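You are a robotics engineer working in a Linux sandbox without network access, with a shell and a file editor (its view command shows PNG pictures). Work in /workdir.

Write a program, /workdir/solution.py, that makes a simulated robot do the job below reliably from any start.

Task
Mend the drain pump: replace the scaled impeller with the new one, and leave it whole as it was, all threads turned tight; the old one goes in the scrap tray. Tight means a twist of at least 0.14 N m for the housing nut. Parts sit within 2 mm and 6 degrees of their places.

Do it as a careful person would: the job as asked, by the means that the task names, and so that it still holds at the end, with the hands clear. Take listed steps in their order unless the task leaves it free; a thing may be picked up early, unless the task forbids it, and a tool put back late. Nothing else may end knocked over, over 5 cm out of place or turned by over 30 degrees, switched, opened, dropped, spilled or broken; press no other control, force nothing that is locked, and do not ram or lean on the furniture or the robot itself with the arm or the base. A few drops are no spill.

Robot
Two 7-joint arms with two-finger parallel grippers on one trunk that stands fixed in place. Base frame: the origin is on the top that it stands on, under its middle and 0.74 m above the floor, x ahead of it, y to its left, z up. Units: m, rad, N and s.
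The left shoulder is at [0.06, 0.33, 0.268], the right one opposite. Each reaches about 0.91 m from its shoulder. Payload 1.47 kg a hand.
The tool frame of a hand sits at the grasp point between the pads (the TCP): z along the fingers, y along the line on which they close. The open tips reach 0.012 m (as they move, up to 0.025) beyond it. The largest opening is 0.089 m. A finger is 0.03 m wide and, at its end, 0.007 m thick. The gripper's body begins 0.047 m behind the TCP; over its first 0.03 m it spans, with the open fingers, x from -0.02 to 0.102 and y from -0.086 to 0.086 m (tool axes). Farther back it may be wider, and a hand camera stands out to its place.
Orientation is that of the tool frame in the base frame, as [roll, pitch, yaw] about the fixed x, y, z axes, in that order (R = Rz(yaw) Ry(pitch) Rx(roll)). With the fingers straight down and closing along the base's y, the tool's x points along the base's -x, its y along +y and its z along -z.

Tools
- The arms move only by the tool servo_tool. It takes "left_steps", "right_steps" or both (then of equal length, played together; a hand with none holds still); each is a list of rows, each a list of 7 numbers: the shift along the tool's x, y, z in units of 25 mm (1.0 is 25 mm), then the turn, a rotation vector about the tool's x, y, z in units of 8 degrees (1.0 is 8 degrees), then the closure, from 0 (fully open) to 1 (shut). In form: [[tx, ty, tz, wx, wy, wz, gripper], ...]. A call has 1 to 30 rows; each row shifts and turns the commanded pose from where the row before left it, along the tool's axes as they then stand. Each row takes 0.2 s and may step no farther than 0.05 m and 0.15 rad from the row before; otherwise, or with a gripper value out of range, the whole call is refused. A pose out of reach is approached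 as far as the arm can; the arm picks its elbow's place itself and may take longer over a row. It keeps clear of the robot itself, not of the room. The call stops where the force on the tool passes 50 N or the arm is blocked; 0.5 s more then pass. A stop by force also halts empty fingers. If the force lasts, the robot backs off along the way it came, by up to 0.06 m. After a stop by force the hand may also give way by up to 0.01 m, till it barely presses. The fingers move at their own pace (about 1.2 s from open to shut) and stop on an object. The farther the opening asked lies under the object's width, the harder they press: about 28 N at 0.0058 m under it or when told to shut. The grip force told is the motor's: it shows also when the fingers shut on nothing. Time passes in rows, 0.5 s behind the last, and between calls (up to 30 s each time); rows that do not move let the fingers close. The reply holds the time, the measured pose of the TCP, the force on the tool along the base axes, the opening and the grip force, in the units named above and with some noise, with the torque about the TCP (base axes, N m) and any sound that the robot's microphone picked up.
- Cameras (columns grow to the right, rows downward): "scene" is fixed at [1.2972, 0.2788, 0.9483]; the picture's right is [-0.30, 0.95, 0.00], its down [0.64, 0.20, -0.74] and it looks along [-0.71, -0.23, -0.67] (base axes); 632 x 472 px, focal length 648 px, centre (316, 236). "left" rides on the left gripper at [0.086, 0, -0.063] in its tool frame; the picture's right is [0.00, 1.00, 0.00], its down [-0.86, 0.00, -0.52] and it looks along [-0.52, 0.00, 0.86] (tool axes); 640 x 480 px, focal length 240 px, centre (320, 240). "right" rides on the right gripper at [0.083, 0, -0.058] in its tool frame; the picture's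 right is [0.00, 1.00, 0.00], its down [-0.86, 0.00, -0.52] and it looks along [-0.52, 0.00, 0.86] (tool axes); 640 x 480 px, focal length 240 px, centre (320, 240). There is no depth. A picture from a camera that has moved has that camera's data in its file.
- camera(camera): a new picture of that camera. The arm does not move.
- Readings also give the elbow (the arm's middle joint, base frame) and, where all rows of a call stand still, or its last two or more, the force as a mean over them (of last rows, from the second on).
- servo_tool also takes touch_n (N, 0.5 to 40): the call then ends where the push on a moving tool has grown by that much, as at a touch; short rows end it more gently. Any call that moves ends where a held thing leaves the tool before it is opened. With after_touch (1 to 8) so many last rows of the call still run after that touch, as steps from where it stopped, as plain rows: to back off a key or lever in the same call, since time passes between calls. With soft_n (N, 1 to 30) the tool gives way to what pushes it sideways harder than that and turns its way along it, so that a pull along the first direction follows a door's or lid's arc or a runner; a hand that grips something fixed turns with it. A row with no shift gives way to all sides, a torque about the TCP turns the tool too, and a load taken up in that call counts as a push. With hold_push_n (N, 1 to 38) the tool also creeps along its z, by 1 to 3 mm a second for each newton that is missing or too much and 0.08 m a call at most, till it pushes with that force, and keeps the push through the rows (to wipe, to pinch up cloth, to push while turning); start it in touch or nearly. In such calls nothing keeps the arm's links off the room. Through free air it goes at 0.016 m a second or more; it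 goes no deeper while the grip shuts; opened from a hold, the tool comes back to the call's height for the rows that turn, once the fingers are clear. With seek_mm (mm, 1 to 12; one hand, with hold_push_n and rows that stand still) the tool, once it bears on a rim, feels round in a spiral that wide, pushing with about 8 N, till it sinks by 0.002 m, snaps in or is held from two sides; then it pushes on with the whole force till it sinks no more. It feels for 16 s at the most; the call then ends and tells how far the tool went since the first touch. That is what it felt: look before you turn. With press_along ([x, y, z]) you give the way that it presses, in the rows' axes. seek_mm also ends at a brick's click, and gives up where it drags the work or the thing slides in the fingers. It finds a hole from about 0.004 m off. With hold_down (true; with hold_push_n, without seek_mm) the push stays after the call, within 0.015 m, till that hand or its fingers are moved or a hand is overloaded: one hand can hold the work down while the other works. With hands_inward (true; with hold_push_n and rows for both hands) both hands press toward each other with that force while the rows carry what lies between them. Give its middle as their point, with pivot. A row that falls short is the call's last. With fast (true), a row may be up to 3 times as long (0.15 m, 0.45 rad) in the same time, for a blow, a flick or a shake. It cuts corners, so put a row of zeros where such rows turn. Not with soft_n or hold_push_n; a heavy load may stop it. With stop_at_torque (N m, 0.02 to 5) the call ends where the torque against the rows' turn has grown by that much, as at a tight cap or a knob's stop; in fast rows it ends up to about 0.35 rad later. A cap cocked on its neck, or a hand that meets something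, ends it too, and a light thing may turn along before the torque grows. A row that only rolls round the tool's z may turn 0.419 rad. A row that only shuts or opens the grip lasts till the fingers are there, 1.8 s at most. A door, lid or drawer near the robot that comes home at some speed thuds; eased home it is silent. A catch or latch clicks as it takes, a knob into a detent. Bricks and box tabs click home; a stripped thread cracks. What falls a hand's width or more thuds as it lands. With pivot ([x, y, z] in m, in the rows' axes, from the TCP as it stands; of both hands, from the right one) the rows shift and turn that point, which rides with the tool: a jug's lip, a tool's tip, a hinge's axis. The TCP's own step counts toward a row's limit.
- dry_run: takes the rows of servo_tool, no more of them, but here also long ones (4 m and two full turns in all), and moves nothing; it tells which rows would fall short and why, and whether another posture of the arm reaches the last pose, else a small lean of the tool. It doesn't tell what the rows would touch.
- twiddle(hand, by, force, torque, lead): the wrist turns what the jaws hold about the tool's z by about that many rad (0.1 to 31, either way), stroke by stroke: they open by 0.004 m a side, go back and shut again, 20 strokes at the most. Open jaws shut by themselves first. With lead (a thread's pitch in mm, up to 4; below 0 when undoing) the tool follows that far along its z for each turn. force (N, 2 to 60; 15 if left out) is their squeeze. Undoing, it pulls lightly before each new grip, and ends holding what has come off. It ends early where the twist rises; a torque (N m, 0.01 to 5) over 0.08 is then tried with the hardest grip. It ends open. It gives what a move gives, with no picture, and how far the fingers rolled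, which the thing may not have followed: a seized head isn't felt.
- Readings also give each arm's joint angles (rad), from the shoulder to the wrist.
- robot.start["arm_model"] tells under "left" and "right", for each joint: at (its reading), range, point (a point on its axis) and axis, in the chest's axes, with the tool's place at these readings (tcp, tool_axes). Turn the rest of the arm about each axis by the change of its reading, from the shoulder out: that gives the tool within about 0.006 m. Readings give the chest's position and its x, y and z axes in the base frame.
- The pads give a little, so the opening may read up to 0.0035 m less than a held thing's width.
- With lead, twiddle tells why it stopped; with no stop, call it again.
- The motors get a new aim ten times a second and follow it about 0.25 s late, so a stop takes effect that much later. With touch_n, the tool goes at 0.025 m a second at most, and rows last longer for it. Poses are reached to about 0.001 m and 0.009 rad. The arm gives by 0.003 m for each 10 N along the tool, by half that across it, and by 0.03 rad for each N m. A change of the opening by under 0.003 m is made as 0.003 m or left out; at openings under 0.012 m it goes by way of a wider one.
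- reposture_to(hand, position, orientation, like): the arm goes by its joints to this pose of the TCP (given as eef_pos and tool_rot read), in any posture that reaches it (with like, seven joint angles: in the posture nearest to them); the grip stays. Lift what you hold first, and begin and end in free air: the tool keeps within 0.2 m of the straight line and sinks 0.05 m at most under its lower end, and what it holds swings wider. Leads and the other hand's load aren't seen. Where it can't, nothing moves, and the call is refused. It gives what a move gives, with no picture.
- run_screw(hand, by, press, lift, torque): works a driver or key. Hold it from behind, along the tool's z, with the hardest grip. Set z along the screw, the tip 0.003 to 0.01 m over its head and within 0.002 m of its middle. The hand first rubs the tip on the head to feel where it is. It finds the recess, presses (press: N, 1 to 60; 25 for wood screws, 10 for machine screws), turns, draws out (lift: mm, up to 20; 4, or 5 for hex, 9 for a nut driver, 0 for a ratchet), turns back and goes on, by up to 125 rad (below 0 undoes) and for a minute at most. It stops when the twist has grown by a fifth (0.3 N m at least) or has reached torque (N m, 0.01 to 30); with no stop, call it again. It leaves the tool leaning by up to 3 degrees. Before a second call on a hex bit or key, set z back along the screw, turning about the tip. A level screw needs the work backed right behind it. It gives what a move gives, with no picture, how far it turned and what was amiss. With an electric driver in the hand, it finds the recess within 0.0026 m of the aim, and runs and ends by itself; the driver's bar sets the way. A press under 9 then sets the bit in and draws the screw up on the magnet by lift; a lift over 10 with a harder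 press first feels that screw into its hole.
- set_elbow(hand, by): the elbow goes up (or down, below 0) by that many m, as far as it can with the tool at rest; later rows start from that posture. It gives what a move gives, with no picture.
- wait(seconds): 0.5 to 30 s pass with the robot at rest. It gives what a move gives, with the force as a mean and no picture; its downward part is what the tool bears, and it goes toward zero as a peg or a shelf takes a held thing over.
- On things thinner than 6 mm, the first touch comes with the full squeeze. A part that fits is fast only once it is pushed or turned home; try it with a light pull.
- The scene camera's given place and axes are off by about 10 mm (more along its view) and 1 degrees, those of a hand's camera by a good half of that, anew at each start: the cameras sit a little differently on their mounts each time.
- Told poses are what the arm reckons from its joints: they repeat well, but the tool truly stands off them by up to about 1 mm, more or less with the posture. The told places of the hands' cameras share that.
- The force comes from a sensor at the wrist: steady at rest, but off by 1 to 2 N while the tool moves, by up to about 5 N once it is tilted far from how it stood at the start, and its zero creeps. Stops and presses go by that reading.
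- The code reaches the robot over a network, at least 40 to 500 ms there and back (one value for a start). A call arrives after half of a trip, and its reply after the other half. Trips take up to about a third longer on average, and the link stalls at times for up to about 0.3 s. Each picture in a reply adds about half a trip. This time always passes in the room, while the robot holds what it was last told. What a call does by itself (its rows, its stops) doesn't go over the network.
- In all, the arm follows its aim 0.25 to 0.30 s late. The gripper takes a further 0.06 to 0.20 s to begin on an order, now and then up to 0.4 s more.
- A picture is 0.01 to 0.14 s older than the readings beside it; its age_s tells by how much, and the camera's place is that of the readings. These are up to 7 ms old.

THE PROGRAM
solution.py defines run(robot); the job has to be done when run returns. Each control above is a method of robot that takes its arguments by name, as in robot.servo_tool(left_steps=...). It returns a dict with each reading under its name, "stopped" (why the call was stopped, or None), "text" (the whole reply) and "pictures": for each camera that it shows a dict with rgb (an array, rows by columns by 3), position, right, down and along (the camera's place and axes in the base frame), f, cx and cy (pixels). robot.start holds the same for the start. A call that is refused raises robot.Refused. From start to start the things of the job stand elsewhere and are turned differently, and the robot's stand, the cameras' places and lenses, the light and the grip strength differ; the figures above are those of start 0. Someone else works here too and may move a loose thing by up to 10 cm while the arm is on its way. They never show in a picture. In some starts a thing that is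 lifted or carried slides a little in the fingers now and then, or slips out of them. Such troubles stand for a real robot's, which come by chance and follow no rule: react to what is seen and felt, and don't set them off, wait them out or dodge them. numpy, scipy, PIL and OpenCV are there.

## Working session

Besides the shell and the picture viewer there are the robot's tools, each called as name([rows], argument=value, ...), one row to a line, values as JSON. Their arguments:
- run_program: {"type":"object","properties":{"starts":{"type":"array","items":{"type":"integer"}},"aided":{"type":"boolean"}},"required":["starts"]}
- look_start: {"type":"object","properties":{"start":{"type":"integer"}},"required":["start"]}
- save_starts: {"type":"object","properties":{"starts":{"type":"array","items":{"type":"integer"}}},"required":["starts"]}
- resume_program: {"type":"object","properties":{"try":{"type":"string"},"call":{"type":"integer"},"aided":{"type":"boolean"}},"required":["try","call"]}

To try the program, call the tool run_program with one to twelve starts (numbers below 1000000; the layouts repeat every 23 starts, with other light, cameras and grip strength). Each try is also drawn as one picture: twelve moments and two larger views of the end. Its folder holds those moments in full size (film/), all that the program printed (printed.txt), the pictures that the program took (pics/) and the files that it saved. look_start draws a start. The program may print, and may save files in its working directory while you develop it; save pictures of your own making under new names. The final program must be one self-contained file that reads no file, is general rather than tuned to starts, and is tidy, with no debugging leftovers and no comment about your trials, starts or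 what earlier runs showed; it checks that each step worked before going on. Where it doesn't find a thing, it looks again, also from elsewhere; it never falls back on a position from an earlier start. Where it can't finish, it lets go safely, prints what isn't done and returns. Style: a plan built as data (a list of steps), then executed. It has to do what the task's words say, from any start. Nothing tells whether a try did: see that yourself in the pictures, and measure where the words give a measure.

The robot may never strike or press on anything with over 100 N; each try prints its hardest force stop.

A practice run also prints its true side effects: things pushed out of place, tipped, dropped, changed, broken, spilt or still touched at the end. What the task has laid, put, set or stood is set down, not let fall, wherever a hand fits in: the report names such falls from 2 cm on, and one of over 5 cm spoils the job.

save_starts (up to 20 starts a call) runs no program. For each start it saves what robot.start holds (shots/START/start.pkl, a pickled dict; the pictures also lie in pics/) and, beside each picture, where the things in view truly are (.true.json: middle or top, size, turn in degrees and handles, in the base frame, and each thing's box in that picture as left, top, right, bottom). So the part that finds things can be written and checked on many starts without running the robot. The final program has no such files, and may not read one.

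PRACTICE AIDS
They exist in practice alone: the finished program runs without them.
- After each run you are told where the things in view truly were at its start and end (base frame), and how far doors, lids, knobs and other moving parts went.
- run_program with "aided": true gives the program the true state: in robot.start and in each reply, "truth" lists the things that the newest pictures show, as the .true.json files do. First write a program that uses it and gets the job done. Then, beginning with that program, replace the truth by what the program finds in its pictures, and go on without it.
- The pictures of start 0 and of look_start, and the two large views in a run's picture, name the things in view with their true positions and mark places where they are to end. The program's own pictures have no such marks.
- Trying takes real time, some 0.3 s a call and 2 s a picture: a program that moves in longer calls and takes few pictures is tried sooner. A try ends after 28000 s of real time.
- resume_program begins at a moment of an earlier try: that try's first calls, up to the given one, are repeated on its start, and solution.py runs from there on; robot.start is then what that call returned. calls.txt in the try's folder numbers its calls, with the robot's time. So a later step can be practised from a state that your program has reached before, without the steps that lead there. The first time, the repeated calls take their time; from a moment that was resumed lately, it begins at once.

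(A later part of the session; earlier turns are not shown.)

```bash
cd /workdir && cut -c1-230 runs/020_start0/log.txt | sed -n '1,12p;28,125p'
```

```text
## survey the table
1 t2 r servo 3r dz-42.4 roll0.00 g0.00  p [0.434, -0.3296, 0.3997] q [1.33, -0.66, -0.86, 1.84, -0.49, 1.74, -2.65] F [0.1, 0.0, -0.1] Tz 0.0 w 0.0888 0.1  {"right joints allow a turn about the tool's z of": [6.109, -1.047]} 
2 t5 r repos like[1.32, -0.02, -2.01, 1.54, -0.01, 1.59, 0.01]  p [0.4202, -0.6336, 0.4002] q [1.15, -0.01, -1.84, 1.54, -0.01, 1.59, 0.0] F [0.1, -0.1, -0.1] Tz -0.01 w 0.0888 0.0   
3 t6 r servo 2r dz8.1 roll0.00 g0.00  p [0.4202, -0.6333, 0.3921] q [1.14, 0.0, -1.84, 1.57, -0.01, 1.57, 0.01] F [0.1, 0.1, 0.2] Tz -0.01 w 0.0888 0.1  {"right joints allow a turn about the tool's z of": [2.967, -3.84]} 
4 t8 l servo 3r dz-52.3 roll0.00 g0.00  p [0.4096, 0.2913, 0.42] q [1.56, -0.79, -0.81, 1.81, -0.57, 1.88, -2.42] F [0.3, 0.2, -0.1] Tz -0.01 w 0.0888 0.1  {"left joints allow a turn about the tool's z of": [1.222, -6.109]} 
5 t11 l repos like[1.42, -0.05, -2.08, 1.46, -0.05, 1.66, 0.04]  p [0.42, 0.6347, 0.4201] q [1.31, -0.07, -1.96, 1.45, -0.07, 1.66, 0.05] F [0.2, 0.1, -0.2] Tz -0.01 w 0.0888 0.0   
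6 t12 l servo 2r dz27.9 roll0.00 g0.00  p [0.4199, 0.6327, 0.392] q [1.25, 0.01, -1.96, 1.57, 0.0, 1.57, -0.0] F [0.4, 0.1, 0.4] Tz 0.0 w 0.0888 0.0  {"left joints allow a turn about the tool's z of": [2.967, -3.84]} 
7 t14 r repos like[1.31, -0.0, -2.81, 1.57, -0.0, 1.57, 0.0]  p [0.0917, -0.8003, 0.3919] q [0.58, -0.0, -2.08, 1.57, 0.0, 1.57, -0.0] F [0.2, 0.2, 0.4] Tz -0.01 w 0.0888 0.0   
8 camera right
9 t16 r repos like[1.31, -0.0, -2.01, 1.57, -0.0, 1.57, 0.0]  p [0.4206, -0.6331, 0.392] q [0.89, 0.0, -1.59, 1.57, 0.0, 1.57, -0.0] F [0.1, -0.1, 0.0] Tz -0.02 w 0.0888 0.0   
10 camera right
11 t17 r repos like[1.31, -0.0, -1.21, 1.57, -0.0, 1.57, 0.0]  p [0.529, -0.2805, 0.3918] q [1.27, 0.01, -1.17, 1.57, 0.0, 1.57, -0.0] F [0.0, -0.1, 0.1] Tz -0.02 w 0.0888 0.0   
27 t37 l repos like[1.4, 0.0, -0.1, 1.57, 0.0, 1.57, -0.0]  p [0.1866, -0.124, 0.3926] q [1.7, -0.0, -0.4, 1.57, -0.0, 1.57, 0.0] F [-0.3, 0.0, -0.2] Tz 0.0 w 0.0888 0.0   
28 camera left
29 t39 l repos like[1.55, -0.0, -1.25, 1.57, -0.0, 1.57, 0.0]  p [0.5099, 0.19, 0.3919] q [1.08, -0.0, -0.78, 1.58, -0.0, 1.57, 0.0] F [-0.1, 0.3, -0.1] Tz 0.0 w 0.0888 0.1   
30 t42 l repos like[1.4, -0.0, -2.1, 1.57, -0.0, 1.57, 0.0]  p [0.4196, 0.6326, 0.3921] q [0.47, -0.0, -1.16, 1.57, -0.0, 1.57, 0.0] F [-0.1, 0.1, 0.0] Tz -0.01 w 0.0888 0.0   
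## measure the pump
31 t45 l repos like[1.03, -0.0, -1.93, 1.57, -0.0, 1.57, 0.0]  p [0.3527, 0.6979, 0.3901] q [0.61, 0.01, -1.51, 1.57, 0.01, 1.57, -0.01] F [0.2, 0.2, 0.1] Tz 0.0 w 0.0888 0.1   
32 t48 l repos like[1.6, 0.0, -2.7, 1.57, -0.0, 1.57, 0.0]  p [0.2736, 0.7502, 0.3919] q [1.03, -0.0, -2.13, 1.57, -0.0, 1.57, 0.0] F [-0.1, 0.4, 0.0] Tz 0.0 w 0.0888 0.1   
33 t51 r repos like[0.91, -0.06, -0.0, 1.64, -0.0, 1.56, 0.12]  p [0.3415, 0.0276, 0.392] q [1.11, -0.05, -0.2, 1.63, -0.01, 1.57, 0.13] F [0.0, -0.2, 0.1] Tz -0.02 w 0.0888 0.0   
34 t54 r servo 8r dz192.0 roll-0.00 g0.00  p [0.3395, 0.0294, 0.1998] q [1.08, -0.02, -0.17, 2.15, -0.01, 1.01, 0.13] F [0.2, 0.1, 0.2] Tz -0.02 w 0.0888 0.1  {"right joints allow a turn about the tool's z of": [2.793, -3.142]} 
35 camera right
36 t56 r repos like[0.82, 0.04, -0.0, 2.07, -0.0, 1.02, -1.01]  p [0.3838, 0.0172, 0.1993] q [1.0, 0.05, -0.18, 2.07, 0.01, 1.03, -1.03] F [0.1, 0.0, -0.3] Tz -0.01 w 0.0888 0.0   
37 t58 r servo 3r dz39.3 roll0.00 g0.00  p [0.3837, 0.0158, 0.1603] q [0.99, 0.09, -0.17, 2.14, 0.01, 0.91, -1.02] F [0.1, -0.1, 0.3] Tz -0.01 w 0.0888 0.1  {"right joints allow a turn about the tool's z of": [4.014, -1.92]} 
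38 camera right
39 t61 r repos like[0.98, 0.12, -0.0, 2.1, -0.0, 0.92, 1.24]  p [0.329, 0.0724, 0.1602] q [1.0, 0.13, -0.01, 2.09, 0.0, 0.93, 1.25] F [0.0, -0.2, 0.1] Tz -0.02 w 0.0888 0.0   
40 camera right
41 t62 r servo 2r dz-29.8 roll0.00 g0.00  p [0.3285, 0.0718, 0.1908] q [0.99, 0.08, -0.01, 2.05, 0.0, 1.0, 1.25] F [0.3, 0.1, 0.0] Tz -0.01 w 0.0888 0.1  {"right joints allow a turn about the tool's z of": [1.745, -4.189]} 
42 t64 r repos like[0.96, 0.22, -0.0, 1.87, -0.0, 1.04, 2.27]  p [0.3608, 0.1038, 0.1901] q [1.02, 0.23, -0.07, 1.87, 0.02, 1.05, 2.26] F [-0.1, 0.0, -0.1] Tz -0.03 w 0.0888 0.0   
43 camera right
  CAL (array([ 0.0061,  0.0046, -0.0197, -0.0052, -0.0062,  0.    ]), array([0.3708, 0.0606, 0.    ]), np.float64(5.492423271817205)) (array([0.3708, 0.0602, 0.06  ]), np.float64(-0.7853981633974483), 0)
44 t68 r servo 8r dz-202.0 roll0.00 g0.00  p [0.3609, 0.1032, 0.3924] q [1.0, 0.22, -0.05, 1.3, 0.01, 1.63, 2.26] F [0.2, 0.1, 0.1] Tz -0.02 w 0.0888 0.0  {"right joints allow a turn about the tool's z of": [0.698, -5.411]} 
45 t70 r repos like[1.2, 0.14, -0.93, 1.39, 0.01, 1.61, 1.51]  p [0.5366, -0.1741, 0.4219] q [1.14, 0.14, -0.86, 1.39, -0.0, 1.61, 1.52] F [0.1, 0.1, 0.3] Tz -0.02 w 0.0888 0.1   
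46 t72 r repos like[1.4, 0.07, -1.82, 1.48, 0.0, 1.59, 0.75]  p [0.5008, -0.5102, 0.4361] q [1.33, 0.13, -1.8, 1.49, 0.07, 1.59, 0.71] F [0.0, -0.5, 0.4] Tz 0.0 w 0.0888 0.1   
47 t74 r repos like[1.6, 0.0, -2.7, 1.57, 0.0, 1.57, -0.0]  p [0.2749, -0.7491, 0.3925] q [1.39, 0.0, -2.48, 1.57, -0.0, 1.57, 0.0] F [0.0, -0.3, 0.3] Tz -0.01 w 0.0888 0.0   
48 t76 l repos like[0.87, -0.18, -1.06, 1.74, -0.0, 1.57, -0.04]  p [0.4778, 0.4249, 0.3581] q [0.81, -0.16, -1.02, 1.74, 0.02, 1.58, -0.05] F [-0.1, 0.3, -0.1] Tz -0.01 w 0.0888 0.1   
49 t79 l repos like[0.7, -0.35, 0.0, 1.92, 0.0, 1.57, -0.08]  p [0.3389, 0.0923, 0.3923] q [0.7, -0.35, 0.0, 1.92, 0.0, 1.57, -0.08] F [-0.2, 0.0, 0.2] Tz 0.0 w 0.0888 0.2   
50 t81 l servo 8r dz192.3 roll0.00 g0.00  p [0.3384, 0.0933, 0.2001] q [0.68, -0.32, 0.02, 2.45, 0.01, 1.01, -0.09] F [0.6, 0.2, 0.4] Tz 0.01 w 0.0888 0.1  {"left joints allow a turn about the tool's z of": [3.142, -3.316]} 
51 camera left
52 t83 l repos like[0.81, -0.24, 0.0, 2.38, -0.0, 1.0, 1.07]  p [0.3271, 0.0485, 0.2006] q [0.75, -0.24, 0.05, 2.37, 0.01, 1.01, 1.06] F [0.4, -0.5, -0.1] Tz 0.0 w 0.0888 0.1   
53 t84 l servo 3r dz40.6 roll0.00 g0.00  p [0.3272, 0.0491, 0.1594] q [0.75, -0.18, 0.06, 2.45, 0.01, 0.87, 1.07] F [0.2, 0.6, 0.0] Tz -0.01 w 0.0888 0.1  {"left joints allow a turn about the tool's z of": [4.189, -2.094]} 
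54 camera left
55 t88 l repos like[0.61, -0.16, -0.0, 2.42, -0.0, 0.88, -1.22]  p [0.3822, 0.1041, 0.1594] q [0.63, -0.16, -0.02, 2.43, 0.0, 0.88, -1.23] F [0.3, -0.1, 0.3] Tz 0.0 w 0.0888 0.0   
56 camera left
57 t89 l servo 3r dz-30.6 roll0.00 g0.00  p [0.3823, 0.1042, 0.1909] q [0.63, -0.21, -0.02, 2.37, 0.0, 0.98, -1.22] F [0.1, 0.2, -0.2] Tz 0.0 w 0.0888 0.0  {"left joints allow a turn about the tool's z of": [1.92, -4.363]} 
58 t91 l repos like[0.63, -0.06, 0.0, 2.22, 0.0, 0.98, -2.25]  p [0.414, 0.072, 0.1902] q [0.7, -0.06, -0.06, 2.22, -0.0, 0.98, -2.25] F [0.5, 0.2, 0.0] Tz 0.01 w 0.0888 0.0   
59 camera left
  CAL (array([-0.0005,  0.0045, -0.0076,  0.0024,  0.0048,  0.0031]), array([0.371 , 0.0606, 0.    ]), np.float64(5.504464578194038)) (array([0.3708, 0.0602, 0.06  ]), np.float64(-0.7853981633974483), 0)
## unscrew the first nut
60 t97 l repos like[0.7, -0.32, 0.0, 2.48, -0.0, 0.98, -0.0]  p [0.3347, 0.0963, 0.1903] q [0.68, -0.33, 0.02, 2.48, 0.01, 0.98, -0.01] F [0.5, 0.0, -0.2] Tz 0.0 w 0.0888 0.0   
61 t99 l servo 3r dz44.8 roll0.00 g0.63  p [0.3344, 0.0967, 0.1455] q [0.67, -0.25, 0.03, 2.55, 0.01, 0.84, -0.0] F [0.4, 0.1, -0.1] Tz 0.0 w 0.0333 0.1  {"left joints allow a turn about the tool's z of": [3.142, -3.142]} 
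62 t100 l servo 2r dz-0.0 roll-0.00 g0.63  p [0.3343, 0.0969, 0.1454] q [0.67, -0.25, 0.03, 2.56, 0.01, 0.83, -0.01] F [0.4, 0.4, -0.1] Tz -0.01 w 0.0333 0.1  {"left joints allow a turn about the tool's z of": [3.142, -3.142]} 
63 t101 l servo 2r dz-0.1 roll-0.00 g0.63  p [0.3358, 0.0962, 0.1453] q [0.67, -0.25, 0.03, 2.56, 0.01, 0.83, -0.01] F [0.3, 0.1, 0.1] Tz -0.01 w 0.0333 0.1  {"left joints allow a turn about the tool's z of": [3.142, -3.142]} 
64 t102 l servo 2r dz-0.2 roll-0.00 g0.63  p [0.3343, 0.0958, 0.1453] q [0.67, -0.25, 0.04, 2.55, 0.01, 0.84, -0.0] F [0.2, 0.6, 0.4] Tz 0.0 w 0.0333 0.1  {"left joints allow a turn about the tool's z of": [3.142, -3.142]} 
65 t103 l servo 2r dz-0.2 roll-0.00 g0.63  p [0.3339, 0.097, 0.1462] q [0.67, -0.25, 0.03, 2.56, 0.01, 0.84, -0.0] F [0.2, 0.3, 0.4] Tz 0.0 w 0.0333 0.1  {"left joints allow a turn about the tool's z of": [3.142, -3.142]} 
66 t105 l servo 3r dz35.7 roll0.00 g0.63 {'touch_n': 6} p [0.3351, 0.0959, 0.1097] q [0.67, -0.17, 0.04, 2.6, 0.0, 0.72, -0.0] F [-0.2, 0.2, 0.4] Tz 0.0 w 0.0333 0.1  {"left joints allow a turn about the tool's z of": [3.142, -3.1
67 t108 l servo 9r dz0.0 roll2.40 g0.63  p [0.3352, 0.0955, 0.11] q [0.86, -0.17, -0.16, 2.6, -0.04, 0.71, -2.37] F [0.3, 0.4, 0.3] Tz 0.0 w 0.0333 0.0  {"left joints allow a turn about the tool's z of": [0.698, -5.585]} 
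68 t109 l servo 2r dz-0.5 roll0.00 g0.63  p [0.3347, 0.097, 0.111] q [0.86, -0.18, -0.16, 2.6, -0.04, 0.72, -2.37] F [0.4, 0.3, 0.0] Tz 0.0 w 0.0333 0.0  {"left joints allow a turn about the tool's z of": [0.698, -5.585]} 
69 t110 l servo 1r dz0.0 roll0.00 g1.00  p [0.3347, 0.0962, 0.1111] q [0.86, -0.18, -0.16, 2.6, -0.04, 0.72, -2.37] F [0.0, -2.9, 0.2] Tz 0.0 w 0.0215 27.8  {"left joints allow a turn about the tool's z of": [0.698, -5.585]} 
70 t114 l servo 15r dz-0.8 roll-4.80 g1.00  p [0.335, 0.0964, 0.112] q [0.42, -0.18, 0.29, 2.6, 0.08, 0.72, 2.34] F [0.8, -3.1, -0.4] Tz -0.01 w 0.0211 28.0  {"left joints allow a turn about the tool's z of": [5.585, -0.698]} 
71 t118 l servo 15r dz0.0 roll4.80 g0.63  p [0.3344, 0.097, 0.1115] q [0.83, -0.18, -0.13, 2.6, -0.03, 0.72, -2.37] F [0.0, 0.3, 0.0] Tz 0.0 w 0.0329 0.0  {"left joints allow a turn about the tool's z of": [0.698, -5.585]} 
72 t119 l servo 1r dz0.0 roll0.00 g1.00  p [0.3343, 0.0963, 0.1116] q [0.83, -0.18, -0.13, 2.6, -0.03, 0.71, -2.37] F [0.3, -2.3, -0.2] Tz 0.01 w 0.0215 27.9  {"left joints allow a turn about the tool's z of": [0.698, -5.585]} 
73 t123 l servo 15r dz-0.8 roll-4.80 g1.00  p [0.3348, 0.0967, 0.1126] q [0.38, -0.19, 0.32, 2.6, 0.09, 0.72, 2.34] F [1.1, -3.4, 0.2] Tz -0.01 w 0.0211 28.1  {"left joints allow a turn about the tool's z of": [5.585, -0.698]} 
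74 t127 l servo 15r dz0.0 roll4.81 g0.63  p [0.3343, 0.0972, 0.1121] q [0.87, -0.18, -0.17, 2.6, -0.05, 0.72, -2.37] F [0.0, 0.5, -0.6] Tz 0.0 w 0.0329 0.0  {"left joints allow a turn about the tool's z of": [0.698, -5.585]} 
75 t128 l servo 1r dz0.0 roll0.00 g1.00  p [0.3346, 0.0959, 0.1121] q [0.87, -0.18, -0.17, 2.6, -0.04, 0.72, -2.37] F [-0.3, -2.2, -0.3] Tz -0.01 w 0.0215 28.1  {"left joints allow a turn about the tool's z of": [0.698, -5.585]} 
76 t132 l servo 15r dz-0.8 roll-4.80 g1.00  p [0.3351, 0.0967, 0.1132] q [0.41, -0.18, 0.3, 2.6, 0.08, 0.72, 2.34] F [1.3, -2.8, 0.2] Tz -0.01 w 0.0215 27.9  {"left joints allow a turn about the tool's z of": [5.585, -0.698]} 
77 t136 l servo 15r dz0.0 roll4.80 g0.63  p [0.3348, 0.097, 0.1134] q [0.9, -0.18, -0.2, 2.6, -0.06, 0.72, -2.36] F [0.0, 0.3, 0.1] Tz -0.01 w 0.0329 0.1  {"left joints allow a turn about the tool's z of": [0.698, -5.585]} 
78 t137 l servo 2r dz2.9 roll-0.00 g0.63  p [0.3343, 0.0962, 0.1109] q [0.9, -0.18, -0.2, 2.6, -0.04, 0.72, -2.37] F [-0.1, 0.1, 0.0] Tz 0.01 w 0.0329 0.0  {"left joints allow a turn about the tool's z of": [0.698, -5.585]} 
79 t138 l servo 1r dz0.0 roll0.00 g1.00  p [0.3343, 0.096, 0.1109] q [0.9, -0.17, -0.2, 2.6, -0.04, 0.72, -2.37] F [0.1, -0.6, 0.3] Tz 0.0 w 0.0218 27.6  {"left joints allow a turn about the tool's z of": [0.698, -5.585]} 
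80 t142 l servo 15r dz-0.8 roll-4.80 g1.00  p [0.335, 0.0966, 0.1115] q [0.38, -0.18, 0.32, 2.6, 0.09, 0.72, 2.34] F [2.8, 1.3, -0.3] Tz 0.0 w 0.0218 27.4  {"left joints allow a turn about the tool's z of": [5.585, -0.698]} 
81 t146 l servo 15r dz0.0 roll4.81 g0.63  p [0.3345, 0.0963, 0.111] q [0.86, -0.18, -0.16, 2.6, -0.04, 0.72, -2.37] F [0.2, 0.2, 0.2] Tz 0.0 w 0.0329 0.0  {"left joints allow a turn about the tool's z of": [0.698, -5.585]} 
82 t147 l servo 1r dz0.0 roll0.00 g1.00  p [0.3346, 0.096, 0.1111] q [0.86, -0.18, -0.16, 2.6, -0.04, 0.72, -2.37] F [0.5, -1.3, 0.3] Tz -0.01 w 0.0218 27.9  {"left joints allow a turn about the tool's z of": [0.698, -5.585]} 
83 t150 l servo 15r dz-0.8 roll-4.80 g1.00  p [0.3352, 0.0967, 0.1118] q [0.42, -0.18, 0.29, 2.6, 0.08, 0.72, 2.33] F [2.9, 1.1, 0.3] Tz -0.02 w 0.0218 27.4  {"left joints allow a turn about the tool's z of": [5.585, -0.698]} 
84 t154 l servo 15r dz0.0 roll4.80 g0.63  p [0.3344, 0.0966, 0.1119] q [0.91, -0.18, -0.21, 2.6, -0.05, 0.72, -2.37] F [0.1, 0.4, -0.1] Tz 0.0 w 0.0329 0.0  {"left joints allow a turn about the tool's z of": [0.698, -5.585]} 
85 t156 l servo 1r dz0.0 roll0.00 g1.00  p [0.3345, 0.0963, 0.1121] q [0.91, -0.18, -0.2, 2.6, -0.05, 0.72, -2.37] F [0.4, -1.3, -0.1] Tz -0.01 w 0.0215 27.6  {"left joints allow a turn about the tool's z of": [0.698, -5.585]} 
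86 t159 l servo 15r dz-0.8 roll-4.80 g1.00  p [0.3349, 0.0966, 0.1128] q [0.38, -0.19, 0.33, 2.6, 0.09, 0.72, 2.33] F [0.4, 0.2, 0.7] Tz 0.01 w 0.0215 27.4  {"left joints allow a turn about the tool's z of": [5.585, -0.698]} 
87 t163 l servo 15r dz0.0 roll4.80 g0.63  p [0.3343, 0.0962, 0.1122] q [0.86, -0.18, -0.16, 2.6, -0.04, 0.72, -2.37] F [0.0, 0.2, 0.1] Tz -0.01 w 0.0329 0.0  {"left joints allow a turn about the tool's z of": [0.698, -5.585]} 
88 t165 l servo 1r dz0.0 roll0.00 g1.00  p [0.3343, 0.096, 0.1123] q [0.86, -0.18, -0.16, 2.6, -0.04, 0.72, -2.37] F [0.1, -0.6, 0.4] Tz 0.0 w 0.0211 27.8  {"left joints allow a turn about the tool's z of": [0.698, -5.585]} 
89 t168 l servo 15r dz-0.8 roll-4.80 g1.00  p [0.3349, 0.097, 0.1132] q [0.41, -0.19, 0.3, 2.6, 0.08, 0.72, 2.34] F [2.4, 1.1, 0.3] Tz -0.01 w 0.0211 28.0  {"left joints allow a turn about the tool's z of": [5.585, -0.698]} 
90 t172 l servo 15r dz0.0 roll4.81 g0.63  p [0.3349, 0.0963, 0.1139] q [0.9, -0.18, -0.2, 2.59, -0.05, 0.73, -2.37] F [0.3, 0.3, -0.2] Tz 0.0 w 0.0326 0.0  {"left joints allow a turn about the tool's z of": [0.698, -5.585]} 
91 t173 l servo 2r dz3.4 roll-0.00 g0.63  p [0.3349, 0.0961, 0.11] q [0.9, -0.17, -0.2, 2.6, -0.05, 0.71, -2.37] F [0.1, 0.4, 0.4] Tz 0.0 w 0.0326 0.2  {"left joints allow a turn about the tool's z of": [0.698, -5.585]} 
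92 t175 l servo 1r dz0.0 roll0.00 g1.00  p [0.335, 0.0959, 0.1101] q [0.9, -0.17, -0.2, 2.6, -0.05, 0.71, -2.37] F [0.1, -0.4, 0.3] Tz 0.02 w 0.0215 27.9  {"left joints allow a turn about the tool's z of": [0.698, -5.585]} 
93 t178 l servo 15r dz-0.8 roll-4.80 g1.00  p [0.3348, 0.0962, 0.1109] q [0.44, -0.18, 0.27, 2.6, 0.07, 0.72, 2.35] F [0.2, 0.2, 0.4] Tz 0.0 w 0.0211 27.6  {"left joints allow a turn about the tool's z of": [5.585, -0.698]} 
94 t180 l servo 8r dz-5.0 roll0.00 g1.00 {'touch_n': 4} p [0.3347, 0.0963, 0.1159] q [0.44, -0.19, 0.27, 2.59, 0.08, 0.73, 2.34] F [0.0, 0.1, -0.6] Tz 0.0 w 0.0211 27.6  {"left joints allow a turn about the tool's z of": [5.585, -
95 camera left
  LOC first nut pump 0.006 err ([0.1, 0.6, -0.5], '') off [0.3, -0.4, 0.5] tilt 0 
96 t182 l servo 3r dz-40.0 roll0.00 g1.00  p [0.3344, 0.0963, 0.156] q [0.44, -0.28, 0.26, 2.54, 0.09, 0.87, 2.33] F [0.1, 0.4, -0.6] Tz -0.01 w 0.0211 28.1  {"left joints allow a turn about the tool's z of": [5.585, -1.396]} HELD
## lay the first nut aside
97 t183 l servo 2r dz-24.0 roll0.00 g1.00  p [0.3343, 0.0964, 0.1796] q [0.44, -0.32, 0.26, 2.5, 0.1, 0.95, 2.32] F [0.3, 0.0, -0.6] Tz -0.01 w 0.0211 28.3  {"left joints allow a turn about the tool's z of": [6.283, -1.396]} HELD 
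98 t187 l repos like[0.92, 0.23, -0.0, 1.89, 0.0, 1.02, -0.13]  p [0.3798, -0.0879, 0.1802] q [0.87, 0.23, 0.05, 1.89, -0.01, 1.02, -0.12] F [0.5, 0.4, -0.7] Tz 0.0 w 0.0211 28.1   HELD [-0.8, -1.0, -0.2] tilt 0
99 t188 l servo 4r dz85.3 roll0.00 g1.00  p [0.3804, -0.0872, 0.0947] q [0.86, 0.35, 0.06, 2.0, -0.03, 0.79, -0.11] F [0.2, 0.2, -0.4] Tz 0.0 w 0.0211 27.7  {"left joints allow a turn about the tool's z of": [3.491, -3.84]} HELD [
100 t193 l servo 25r dz58.8 roll0.00 g1.00 {'touch_n': 3.5} p [0.3801, -0.0879, 0.0398] q [0.89, 0.46, 0.03, 2.02, -0.02, 0.66, -0.12] F [0.1, 0.2, 0.3] Tz 0.0 w 0.0211 27.7 stopped in row 23 (left hand): the force on the tool cha
101 t195 l servo 1r dz0.0 roll0.00 g0.63  p [0.3801, -0.0878, 0.0398] q [0.89, 0.46, 0.03, 2.02, -0.02, 0.66, -0.12] F [0.0, 0.2, 0.1] Tz 0.01 w 0.0333 0.1  {"left joints allow a turn about the tool's z of": [3.665, -3.84]} 
102 t196 l servo 3r dz-55.0 roll0.00 g0.63  p [0.3799, -0.0877, 0.0952] q [0.88, 0.35, 0.04, 2.0, -0.02, 0.79, -0.12] F [0.1, -0.1, -0.1] Tz 0.0 w 0.0333 0.0  {"left joints allow a turn about the tool's z of": [3.491, -3.84]} 
## unscrew the second nut
103 t197 l servo 3r dz-50.3 roll0.00 g0.63  p [0.3804, -0.0875, 0.1453] q [0.88, 0.27, 0.04, 1.95, -0.02, 0.92, -0.12] F [0.2, 0.0, -0.3] Tz 0.0 w 0.0333 0.0  {"left joints allow a turn about the tool's z of": [3.491, -3.316]} 
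104 t199 l repos like[0.61, 0.01, 0.0, 2.28, -0.0, 0.85, -0.0]  p [0.4196, 0.0771, 0.1451] q [0.7, 0.01, -0.09, 2.28, 0.0, 0.85, -0.0] F [0.0, 0.9, 0.5] Tz 0.01 w 0.0333 0.0   
105 t200 l servo 2r dz-0.4 roll0.00 g0.63  p [0.4196, 0.0746, 0.1463] q [0.71, 0.01, -0.09, 2.28, 0.0, 0.85, 0.0] F [0.1, 0.1, 0.1] Tz -0.01 w 0.0333 0.0  {"left joints allow a turn about the tool's z of": [2.967, -2.967]} 
106 t201 l servo 2r dz0.8 roll0.00 g0.63  p [0.4193, 0.0756, 0.1452] q [0.71, 0.01, -0.09, 2.28, 0.0, 0.85, 0.0] F [0.7, 0.3, 0.0] Tz 0.0 w 0.0333 0.1  {"left joints allow a turn about the tool's z of": [2.967, -2.967]} 
107 t202 l servo 2r dz-0.3 roll0.00 g0.63  p [0.4204, 0.0758, 0.1451] q [0.71, 0.02, -0.09, 2.28, 0.0, 0.85, -0.0] F [0.6, 0.2, 0.2] Tz 0.01 w 0.0333 0.0  {"left joints allow a turn about the tool's z of": [2.967, -2.967]} 
108 t203 l servo 2r dz-0.4 roll0.00 g0.63  p [0.4192, 0.0754, 0.1457] q [0.71, 0.01, -0.09, 2.28, 0.0, 0.85, 0.0] F [0.4, 0.6, 0.2] Tz -0.01 w 0.0333 0.1  {"left joints allow a turn about the tool's z of": [2.967, -2.967]} 
109 t205 l servo 3r dz35.2 roll0.00 g0.63 {'touch_n': 6} p [0.4199, 0.0767, 0.1104] q [0.7, 0.08, -0.09, 2.32, 0.01, 0.75, -0.01] F [0.2, 0.4, -0.4] Tz 0.0 w 0.0333 0.1  {"left joints allow a turn about the tool's z of": [2.967, -
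110 t207 l servo 9r dz0.0 roll2.40 g0.63  p [0.4195, 0.0762, 0.1105] q [0.56, 0.08, 0.05, 2.32, -0.0, 0.74, -2.4] F [0.0, 0.2, -0.4] Tz 0.0 w 0.0333 0.0  {"left joints allow a turn about the tool's z of": [0.698, -5.411]} 
111 t208 l servo 1r dz0.0 roll0.00 g1.00  p [0.4195, 0.0749, 0.1108] q [0.56, 0.08, 0.05, 2.32, -0.0, 0.74, -2.4] F [0.2, -2.3, 0.0] Tz -0.07 w 0.0215 27.6  {"left joints allow a turn about the tool's z of": [0.698, -5.411]} 
112 t212 l servo 15r dz-0.8 roll-4.80 g1.00  p [0.4199, 0.0751, 0.1119] q [0.69, 0.08, -0.07, 2.32, 0.01, 0.75, 2.39] F [0.7, -3.4, 0.0] Tz -0.01 w 0.0215 27.9  {"left joints allow a turn about the tool's z of": [5.411, -0.698]} 
113 t216 l servo 15r dz0.0 roll4.80 g0.63  p [0.4198, 0.0767, 0.1112] q [0.44, 0.08, 0.18, 2.32, -0.02, 0.75, -2.39] F [-0.2, 0.3, 0.0] Tz -0.01 w 0.0329 0.0  {"left joints allow a turn about the tool's z of": [0.698, -5.411]} 
114 t218 l servo 1r dz0.0 roll0.00 g1.00  p [0.42, 0.0751, 0.1117] q [0.44, 0.08, 0.18, 2.32, -0.02, 0.74, -2.39] F [1.0, -3.2, 0.2] Tz -0.01 w 0.0211 28.0  {"left joints allow a turn about the tool's z of": [0.698, -5.411]} 
115 t221 l servo 15r dz-0.8 roll-4.80 g1.00  p [0.4198, 0.0748, 0.1122] q [0.58, 0.07, 0.03, 2.32, 0.0, 0.74, 2.4] F [2.5, -4.3, 0.1] Tz -0.02 w 0.0211 27.8  {"left joints allow a turn about the tool's z of": [5.411, -0.698]} 
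116 t226 l servo 15r dz0.0 roll4.80 g0.63  p [0.4196, 0.0764, 0.1117] q [0.35, 0.08, 0.26, 2.32, -0.02, 0.75, -2.39] F [0.3, -0.1, -0.3] Tz -0.01 w 0.0326 0.1  {"left joints allow a turn about the tool's z of": [0.698, -5.411]} 
117 t227 l servo 1r dz0.0 roll0.00 g1.00  p [0.4196, 0.0751, 0.112] q [0.35, 0.08, 0.27, 2.32, -0.02, 0.75, -2.39] F [0.8, -2.6, -0.4] Tz -0.01 w 0.0215 28.4  {"left joints allow a turn about the tool's z of": [0.698, -5.411]} 
```

```bash
cd /workdir && for s in 0 8 16; do echo == $s; grep -A1 'LOC\|CAL' runs/020_start$s/log.txt | grep 'LOC\|CAL' | cut -c1-200; done
```

```text
== 0
  CAL (array([ 0.0061,  0.0046, -0.0197, -0.0052, -0.0062,  0.    ]), array([0.3708, 0.0606, 0.    ]), np.float64(5.492423271817205)) (array([0.3708, 0.0602, 0.06  ]), np.float64(-0.7853981633974483),
  CAL (array([-0.0005,  0.0045, -0.0076,  0.0024,  0.0048,  0.0031]), array([0.371 , 0.0606, 0.    ]), np.float64(5.504464578194038)) (array([0.3708, 0.0602, 0.06  ]), np.float64(-0.7853981633974483),
  LOC first nut pump 0.006 err ([0.1, 0.6, -0.5], '') off [0.3, -0.4, 0.5] tilt 0 
  LOC second nut pump 0.006 err ([0.0, 0.7, 0.5], '') off [0.3, 0.2, -0.5] tilt 0 
  LOC third nut pump 0.006 err ([0.6, 0.5, 0.5], '') off [-0.4, -0.7, -0.5] tilt 0 
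  LOC housing pump 0.006 err None off [0.8, -0.3, 0.0] tilt 0 MISS
  LOC new impeller table 0.015 err ([-0.2, 0.2, 0.0], -5.0) off [-1.0, 5.0, 0.0] tilt 0 
  LOC new impeller table 0.006 err ([0.2, 0.6, 0.0], -1.0) off [0.2, -0.2, 0.0] tilt 0 
  LOC new impeller hand 0.006 err ([1.1, -0.1, 0.1], -3.0) off [0.5, -0.7, -0.1] tilt 0 
  LOC new impeller table 0.015 err ([0.0, 0.8, 0.0], -5.0) off [-0.4, -0.8, 0.0] tilt 0 
  LOC new impeller table 0.006 err ([0.0, 0.8, 0.0], -29.0) off [-0.0, -0.8, 0.0] tilt 0 
  LOC new impeller hand 0.006 err ([0.6, -0.3, -0.3], 28.0) off [-0.2, -0.9, 0.3] tilt 0 
  LOC new impeller table 0.015 err ([-0.0, 0.4, 0.0], -4.0) off [-0.4, -0.8, 0.0] tilt 0 
  LOC new impeller table 0.006 err ([-0.0, 0.8, 0.0], -25.0) off [0.0, -0.4, 0.0] tilt 0 
  LOC new impeller hand 0.006 err ([0.0, -0.4, 0.3], -22.0) off [0.8, -0.8, -0.3] tilt 0 
  LOC new impeller table 0.015 err ([-0.5, 0.7, 0.0], -5.0) off [0.1, -1.1, 0.0] tilt 0 
  LOC new impeller table 0.006 err ([0.5, 1.1, 0.0], -27.0) off [-0.5, -0.7, 0.0] tilt 0 
  LOC new impeller hand 0.006 err ([-0.2, -0.2, -0.0], 29.0) off [0.6, -1.0, 0.0] tilt 0 
  LOC new impeller table 0.015 err ([-0.2, -0.4, 0.0], -5.0) off [-0.2, -0.4, 0.0] tilt 0 
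  LOC new impeller table 0.006 err ([0.2, 0.4, 0.0], -26.0) off [0.2, 0.4, 0.0] tilt 0 
  LOC new impeller hand 0.006 err ([0.4, -0.8, -0.2], -30.0) off [-0.0, -0.4, 0.2] tilt 0 
  LOC new impeller table 0.015 err ([-0.3, 0.4, 0.0], -5.0) off [0.3, -0.8, 0.0] tilt 0 
  LOC new impeller table 0.006 err ([0.1, 0.4, 0.0], -29.0) off [0.3, -0.4, 0.0] tilt 0 
  LOC new impeller hand 0.006 err ([0.5, -0.3, 0.2], 27.0) off [0.3, -0.5, -0.2] tilt 0 
  LOC new impeller pump 0.01 err ([-1.4, 1.0, 0.0], -3.0) off [1.0, -0.6, 0.0] tilt 0 
  LOC housing table 0.015 err ([-1.0, 0.5, 0.0], 0.8) off [0.3, 0.6, 0.0] tilt 0 
  LOC housing table 0.006 err ([-0.4, 0.4, 0.0], -0.1) off [-0.1, -0.6, 0.0] tilt 0 
  LOC housing hand 0.006 err ([-0.7, 0.8, -0.2], 0.6) off [1.4, -1.0, 0.2] tilt 0 
  LOC housing pump 0.01 err None off [0.8, -0.3, 0.0] tilt 0 MISS
  LOC first nut table 0.015 err ([-1.0, 0.5, -0.5], '') off [0.9, 0.3, 0.5] tilt 0 
  LOC first nut table 0.006 err None off [-0.0, -0.5, 0.5] tilt 0 MISS
  LOC first nut hand 0.006 err None off [0.2, 0.3, -0.0] tilt 0 MISS
  LOC second nut table 0.015 err ([0.3, 0.2, -0.5], '') off [-1.4, 0.8, 0.5] tilt 0 
  LOC second nut table 0.006 err ([-0.1, 0.3, -0.5], '') off [-0.3, -0.2, 0.5] tilt 0 
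  LOC second nut hand 0.006 err None off [0.1, 0.1, -0.3] tilt 0 MISS
  LOC third nut table 0.015 err ([-0.3, -0.2, -0.5], '') off [-0.5, 0.9, 0.5] tilt 0 
  LOC third nut table 0.006 err None off [0.3, 0.2, 0.5] tilt 0 MISS
  LOC third nut hand 0.006 err None off [0.4, -0.0, 0.1] tilt 0 MISS
== 8
  CAL (array([ 0.0016,  0.0053,  0.0047, -0.    , -0.0028, -0.002 ]), array([0.1293, 0.1451, 0.    ]), np.float64(3.1441170468291113)) (array([0.13 , 0.145, 0.06 ]), np.float64(-3.141592653589793), 0)
  CAL (array([-0.0013,  0.0019, -0.0026, -0.0013, -0.0097, -0.0037]), array([0.1299, 0.1445, 0.    ]), np.float64(3.133124572426536)) (array([0.13 , 0.145, 0.06 ]), np.float64(-3.141592653589793), 0)
  LOC first nut pump 0.006 err ([1.7, -0.7, -0.5], '') off [0.1, 0.9, 0.5] tilt 2 
  LOC second nut pump 0.006 err ([-0.2, -1.6, 0.5], '') off [0.4, 0.3, -0.5] tilt 0 
  LOC third nut pump 0.006 err ([-0.8, -0.8, 0.5], '') off [-0.4, -0.7, -0.5] tilt 2 
  LOC housing pump 0.006 err None off [0.1, 0.5, 0.0] tilt 0 MISS
  LOC new impeller table 0.015 err ([-1.0, 0.6, 0.0], -5.0) off [5.0, -1.0, 0.0] tilt 0 
  LOC new impeller table 0.006 err None off [-0.0, -1.6, 0.0] tilt 0 MISS
  LOC new impeller table 0.015 err ([0.0, -0.7, 0.0], 4.0) off [-0.0, -0.5, 0.0] tilt 0 
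  LOC new impeller table 0.006 err ([0.2, -0.9, 0.0], -26.0) off [-1.0, -0.3, 0.0] tilt 0 
  LOC new impeller hand 0.006 err None off [-1.4, -0.9, -0.1] tilt 0 MISS
  LOC new impeller table 0.015 err ([0.4, -0.4, 0.0], 4.0) off [-1.2, 0.4, 0.0] tilt 0 
  LOC new impeller table 0.006 err ([-0.0, -0.6, 0.0], -29.0) off [-0.4, -0.6, 0.0] tilt 0 
  LOC new impeller hand 0.006 err ([0.5, -0.2, -0.2], -26.0) off [-0.5, -0.2, 0.2] tilt 0 
  LOC new impeller table 0.015 err ([0.6, -0.6, 0.0], 5.0) off [-0.6, 1.0, 0.0] tilt 0 
  LOC new impeller table 0.006 err ([0.2, -0.8, 0.0], -29.0) off [-0.6, -0.4, 0.0] tilt 0 
  LOC new impeller hand 0.006 err None off [-0.9, -0.2, 0.4] tilt 0 MISS
  LOC new impeller pump 0.01 err ([-0.9, -0.5, 0.0], 7.0) off [0.1, 0.5, 0.0] tilt 0 
  LOC housing table 0.015 err ([-0.6, -0.0, 0.0], -0.3) off [0.5, -0.7, 0.0] tilt 0 
  LOC housing table 0.006 err ([-0.4, -0.1, 0.0], -0.4) off [0.6, 0.0, 0.0] tilt 0 
  LOC housing hand 0.006 err ([-0.8, -0.5, 0.5], -1.1) off [0.6, -0.1, -0.5] tilt 0 
  LOC housing pump 0.01 err None off [1.1, 0.5, 0.0] tilt 0 MISS
  LOC first nut table 0.015 err ([-0.2, -0.0, -0.5], '') off [1.0, 1.0, 0.5] tilt 0 
  LOC first nut table 0.006 err ([-0.3, -0.0, -0.5], '') off [0.2, 0.0, 0.5] tilt 0 
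  LOC first nut hand 0.006 err ([0.1, -0.8, -0.1], '') off [-0.1, 0.7, 0.1] tilt 0 
  LOC second nut table 0.015 err ([-0.4, -0.8, -0.5], '') off [0.8, -1.3, 0.5] tilt 0 
  LOC second nut table 0.006 err ([-1.0, -0.9, -0.5], '') off [-0.6, -0.2, 0.5] tilt 2 
  LOC second nut hand 0.006 err ([-0.8, -0.8, -0.5], '') off [1.8, 0.5, 0.5] tilt 3 
  LOC second nut table 0.015 err ([-0.7, 0.1, -0.5], '') off [2.2, -0.8, 0.5] tilt 0 
  LOC second nut table 0.006 err ([-0.9, -0.2, -0.5], '') off [0.7, -0.1, 0.5] tilt 0 
  LOC second nut hand 0.006 err ([-0.2, -0.5, -0.1], '') off [0.9, 0.2, 0.1] tilt 0 
  LOC third nut table 0.015 err ([-0.5, -0.3, -0.5], '') off [-0.1, 0.9, 0.5] tilt 0 
  LOC third nut table 0.006 err ([-0.5, -0.3, -0.5], '') off [0.5, 0.3, 0.5] tilt 0 
  LOC third nut hand 0.006 err ([1.4, -0.0, 1.1], '') off [0.5, -0.2, -1.1] tilt 0 
  LOC third nut table 0.015 err ([-0.3, 0.2, -0.5], '') off [0.5, -0.5, 0.5] tilt 0 
  LOC third nut table 0.006 err ([-0.3, 0.1, -0.5], '') off [0.3, -0.2, 0.5] tilt 0 
  LOC third nut hand 0.006 err ([0.1, -0.5, 0.7], '') off [0.8, 0.3, -0.7] tilt 0 
== 16
  CAL (array([-0.0015, -0.0019, -0.0012,  0.0056, -0.0126, -0.0054]), array([ 0.1691, -0.1455,  0.    ]), np.float64(6.274337411513646)) (array([ 0.17 , -0.145,  0.06 ]), np.float64(0.0), 0)
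  CAL (array([-0.0001,  0.005 ,  0.0047, -0.0111, -0.0003, -0.0026]), array([ 0.1705, -0.1449,  0.    ]), np.float64(6.275248780418503)) (array([ 0.17 , -0.145,  0.06 ]), np.float64(0.0), 0)
  LOC first nut pump 0.006 err ([1.1, 0.9, 0.5], '') off [-0.5, 0.5, -0.5] tilt 1 
  LOC second nut pump 0.006 err ([1.3, 1.0, -0.5], '') off [-0.8, 1.1, 0.5] tilt 3 
  LOC third nut pump 0.006 err ([0.0, -0.6, -0.5], '') off [-1.1, 0.2, 0.5] tilt 0 
  LOC third nut 0.13 (array([-0.0359, -0.19  ,  0.    ]), 0.0)
  LOC third nut 0.015 (array([-0.0363, -0.1909,  0.    ]), 0.0)
  LOC housing 0.006 None
  LOC new impeller 0.015 (array([ 0.2772, -0.3676,  0.    ]), np.float64(0.5585053606381855))
  LOC new impeller 0.006 (array([ 0.2776, -0.3668,  0.    ]), np.float64(0.5585053606381855))
  LOC new impeller 0.015 (array([ 0.3003, -0.1502,  0.    ]), np.float64(0.05235987755982989))
  LOC new impeller 0.006 (array([ 0.3011, -0.149 ,  0.    ]), np.float64(0.10471975511965978))
  LOC new impeller 0.006 (array([ 0.1693, -0.1445,  0.1103]), np.float64(0.5235987755982988))
  LOC new impeller 0.015 (array([ 0.2995, -0.1527,  0.    ]), np.float64(0.0))
  LOC new impeller 0.006 (array([ 0.3003, -0.1519,  0.    ]), np.float64(0.03490658503988659))
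  LOC new impeller 0.006 (array([ 0.1703, -0.1446,  0.1108]), np.float64(0.5235987755982988))
  LOC new impeller 0.01 (array([ 0.1701, -0.1441,  0.06  ]), np.float64(0.5061454830783556))
  LOC housing 0.015 (array([0.2218, 0.0073, 0.    ]), np.float64(7.3198112515978755))
  LOC housing 0.006 (array([0.2227, 0.0074, 0.    ]), np.float64(7.320046595601291))
  LOC housing 0.006 (array([ 0.1702, -0.1441,  0.1148]), np.float64(6.265004751033351))
  LOC housing 0.015 (array([0.2188, 0.0081, 0.    ]), np.float64(6.795000923219696))
  LOC housing 0.006 (array([0.2186, 0.0081, 0.    ]), np.float64(6.7941254519467105))
  LOC housing 0.006 (array([ 0.1703, -0.1444,  0.1151]), np.float64(6.278533607583455))
  LOC housing 0.01 None
  LOC first nut 0.015 (array([ 0.2835, -0.2465, -0.    ]), 0.0)
  LOC first nut 0.006 None
  LOC first nut 0.006 (array([ 0.1193, -0.1429,  0.115 ]), 0.0)
  LOC first nut 0.015 (array([ 0.284 , -0.2479, -0.    ]), 0.0)
  LOC first nut 0.006 (array([ 0.2841, -0.2467,  0.    ]), 0.0)
  LOC first nut 0.006 (array([ 0.1199, -0.1424,  0.114 ]), 0.0)
  LOC first nut 0.015 (array([ 0.2835, -0.2471,  0.    ]), 0.0)
  LOC first nut 0.006 None
  LOC first nut 0.006 (array([ 0.1196, -0.1435,  0.115 ]), 0.0)
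  LOC first nut 0.015 (array([ 0.2844, -0.2484,  0.    ]), 0.0)
  LOC first nut 0.006 (array([ 0.2844, -0.2475,  0.    ]), 0.0)
  LOC first nut 0.006 (array([ 0.1192, -0.1429,  0.1144]), 0.0)
  LOC first nut 0.015 (array([ 0.2839, -0.2484, -0.    ]), 0.0)
  LOC first nut 0.006 None
  LOC first nut 0.006 (array([ 0.1195, -0.1433,  0.1146]), 0.0)
  LOC second nut 0.015 (array([ 0.2344, -0.2769, -0.    ]), 0.0)
  LOC second nut 0.006 (array([ 0.2351, -0.2767, -0.    ]), 0.0)
  LOC second nut 0.006 (array([ 0.1955, -0.1003,  0.1152]), 0.0)
```

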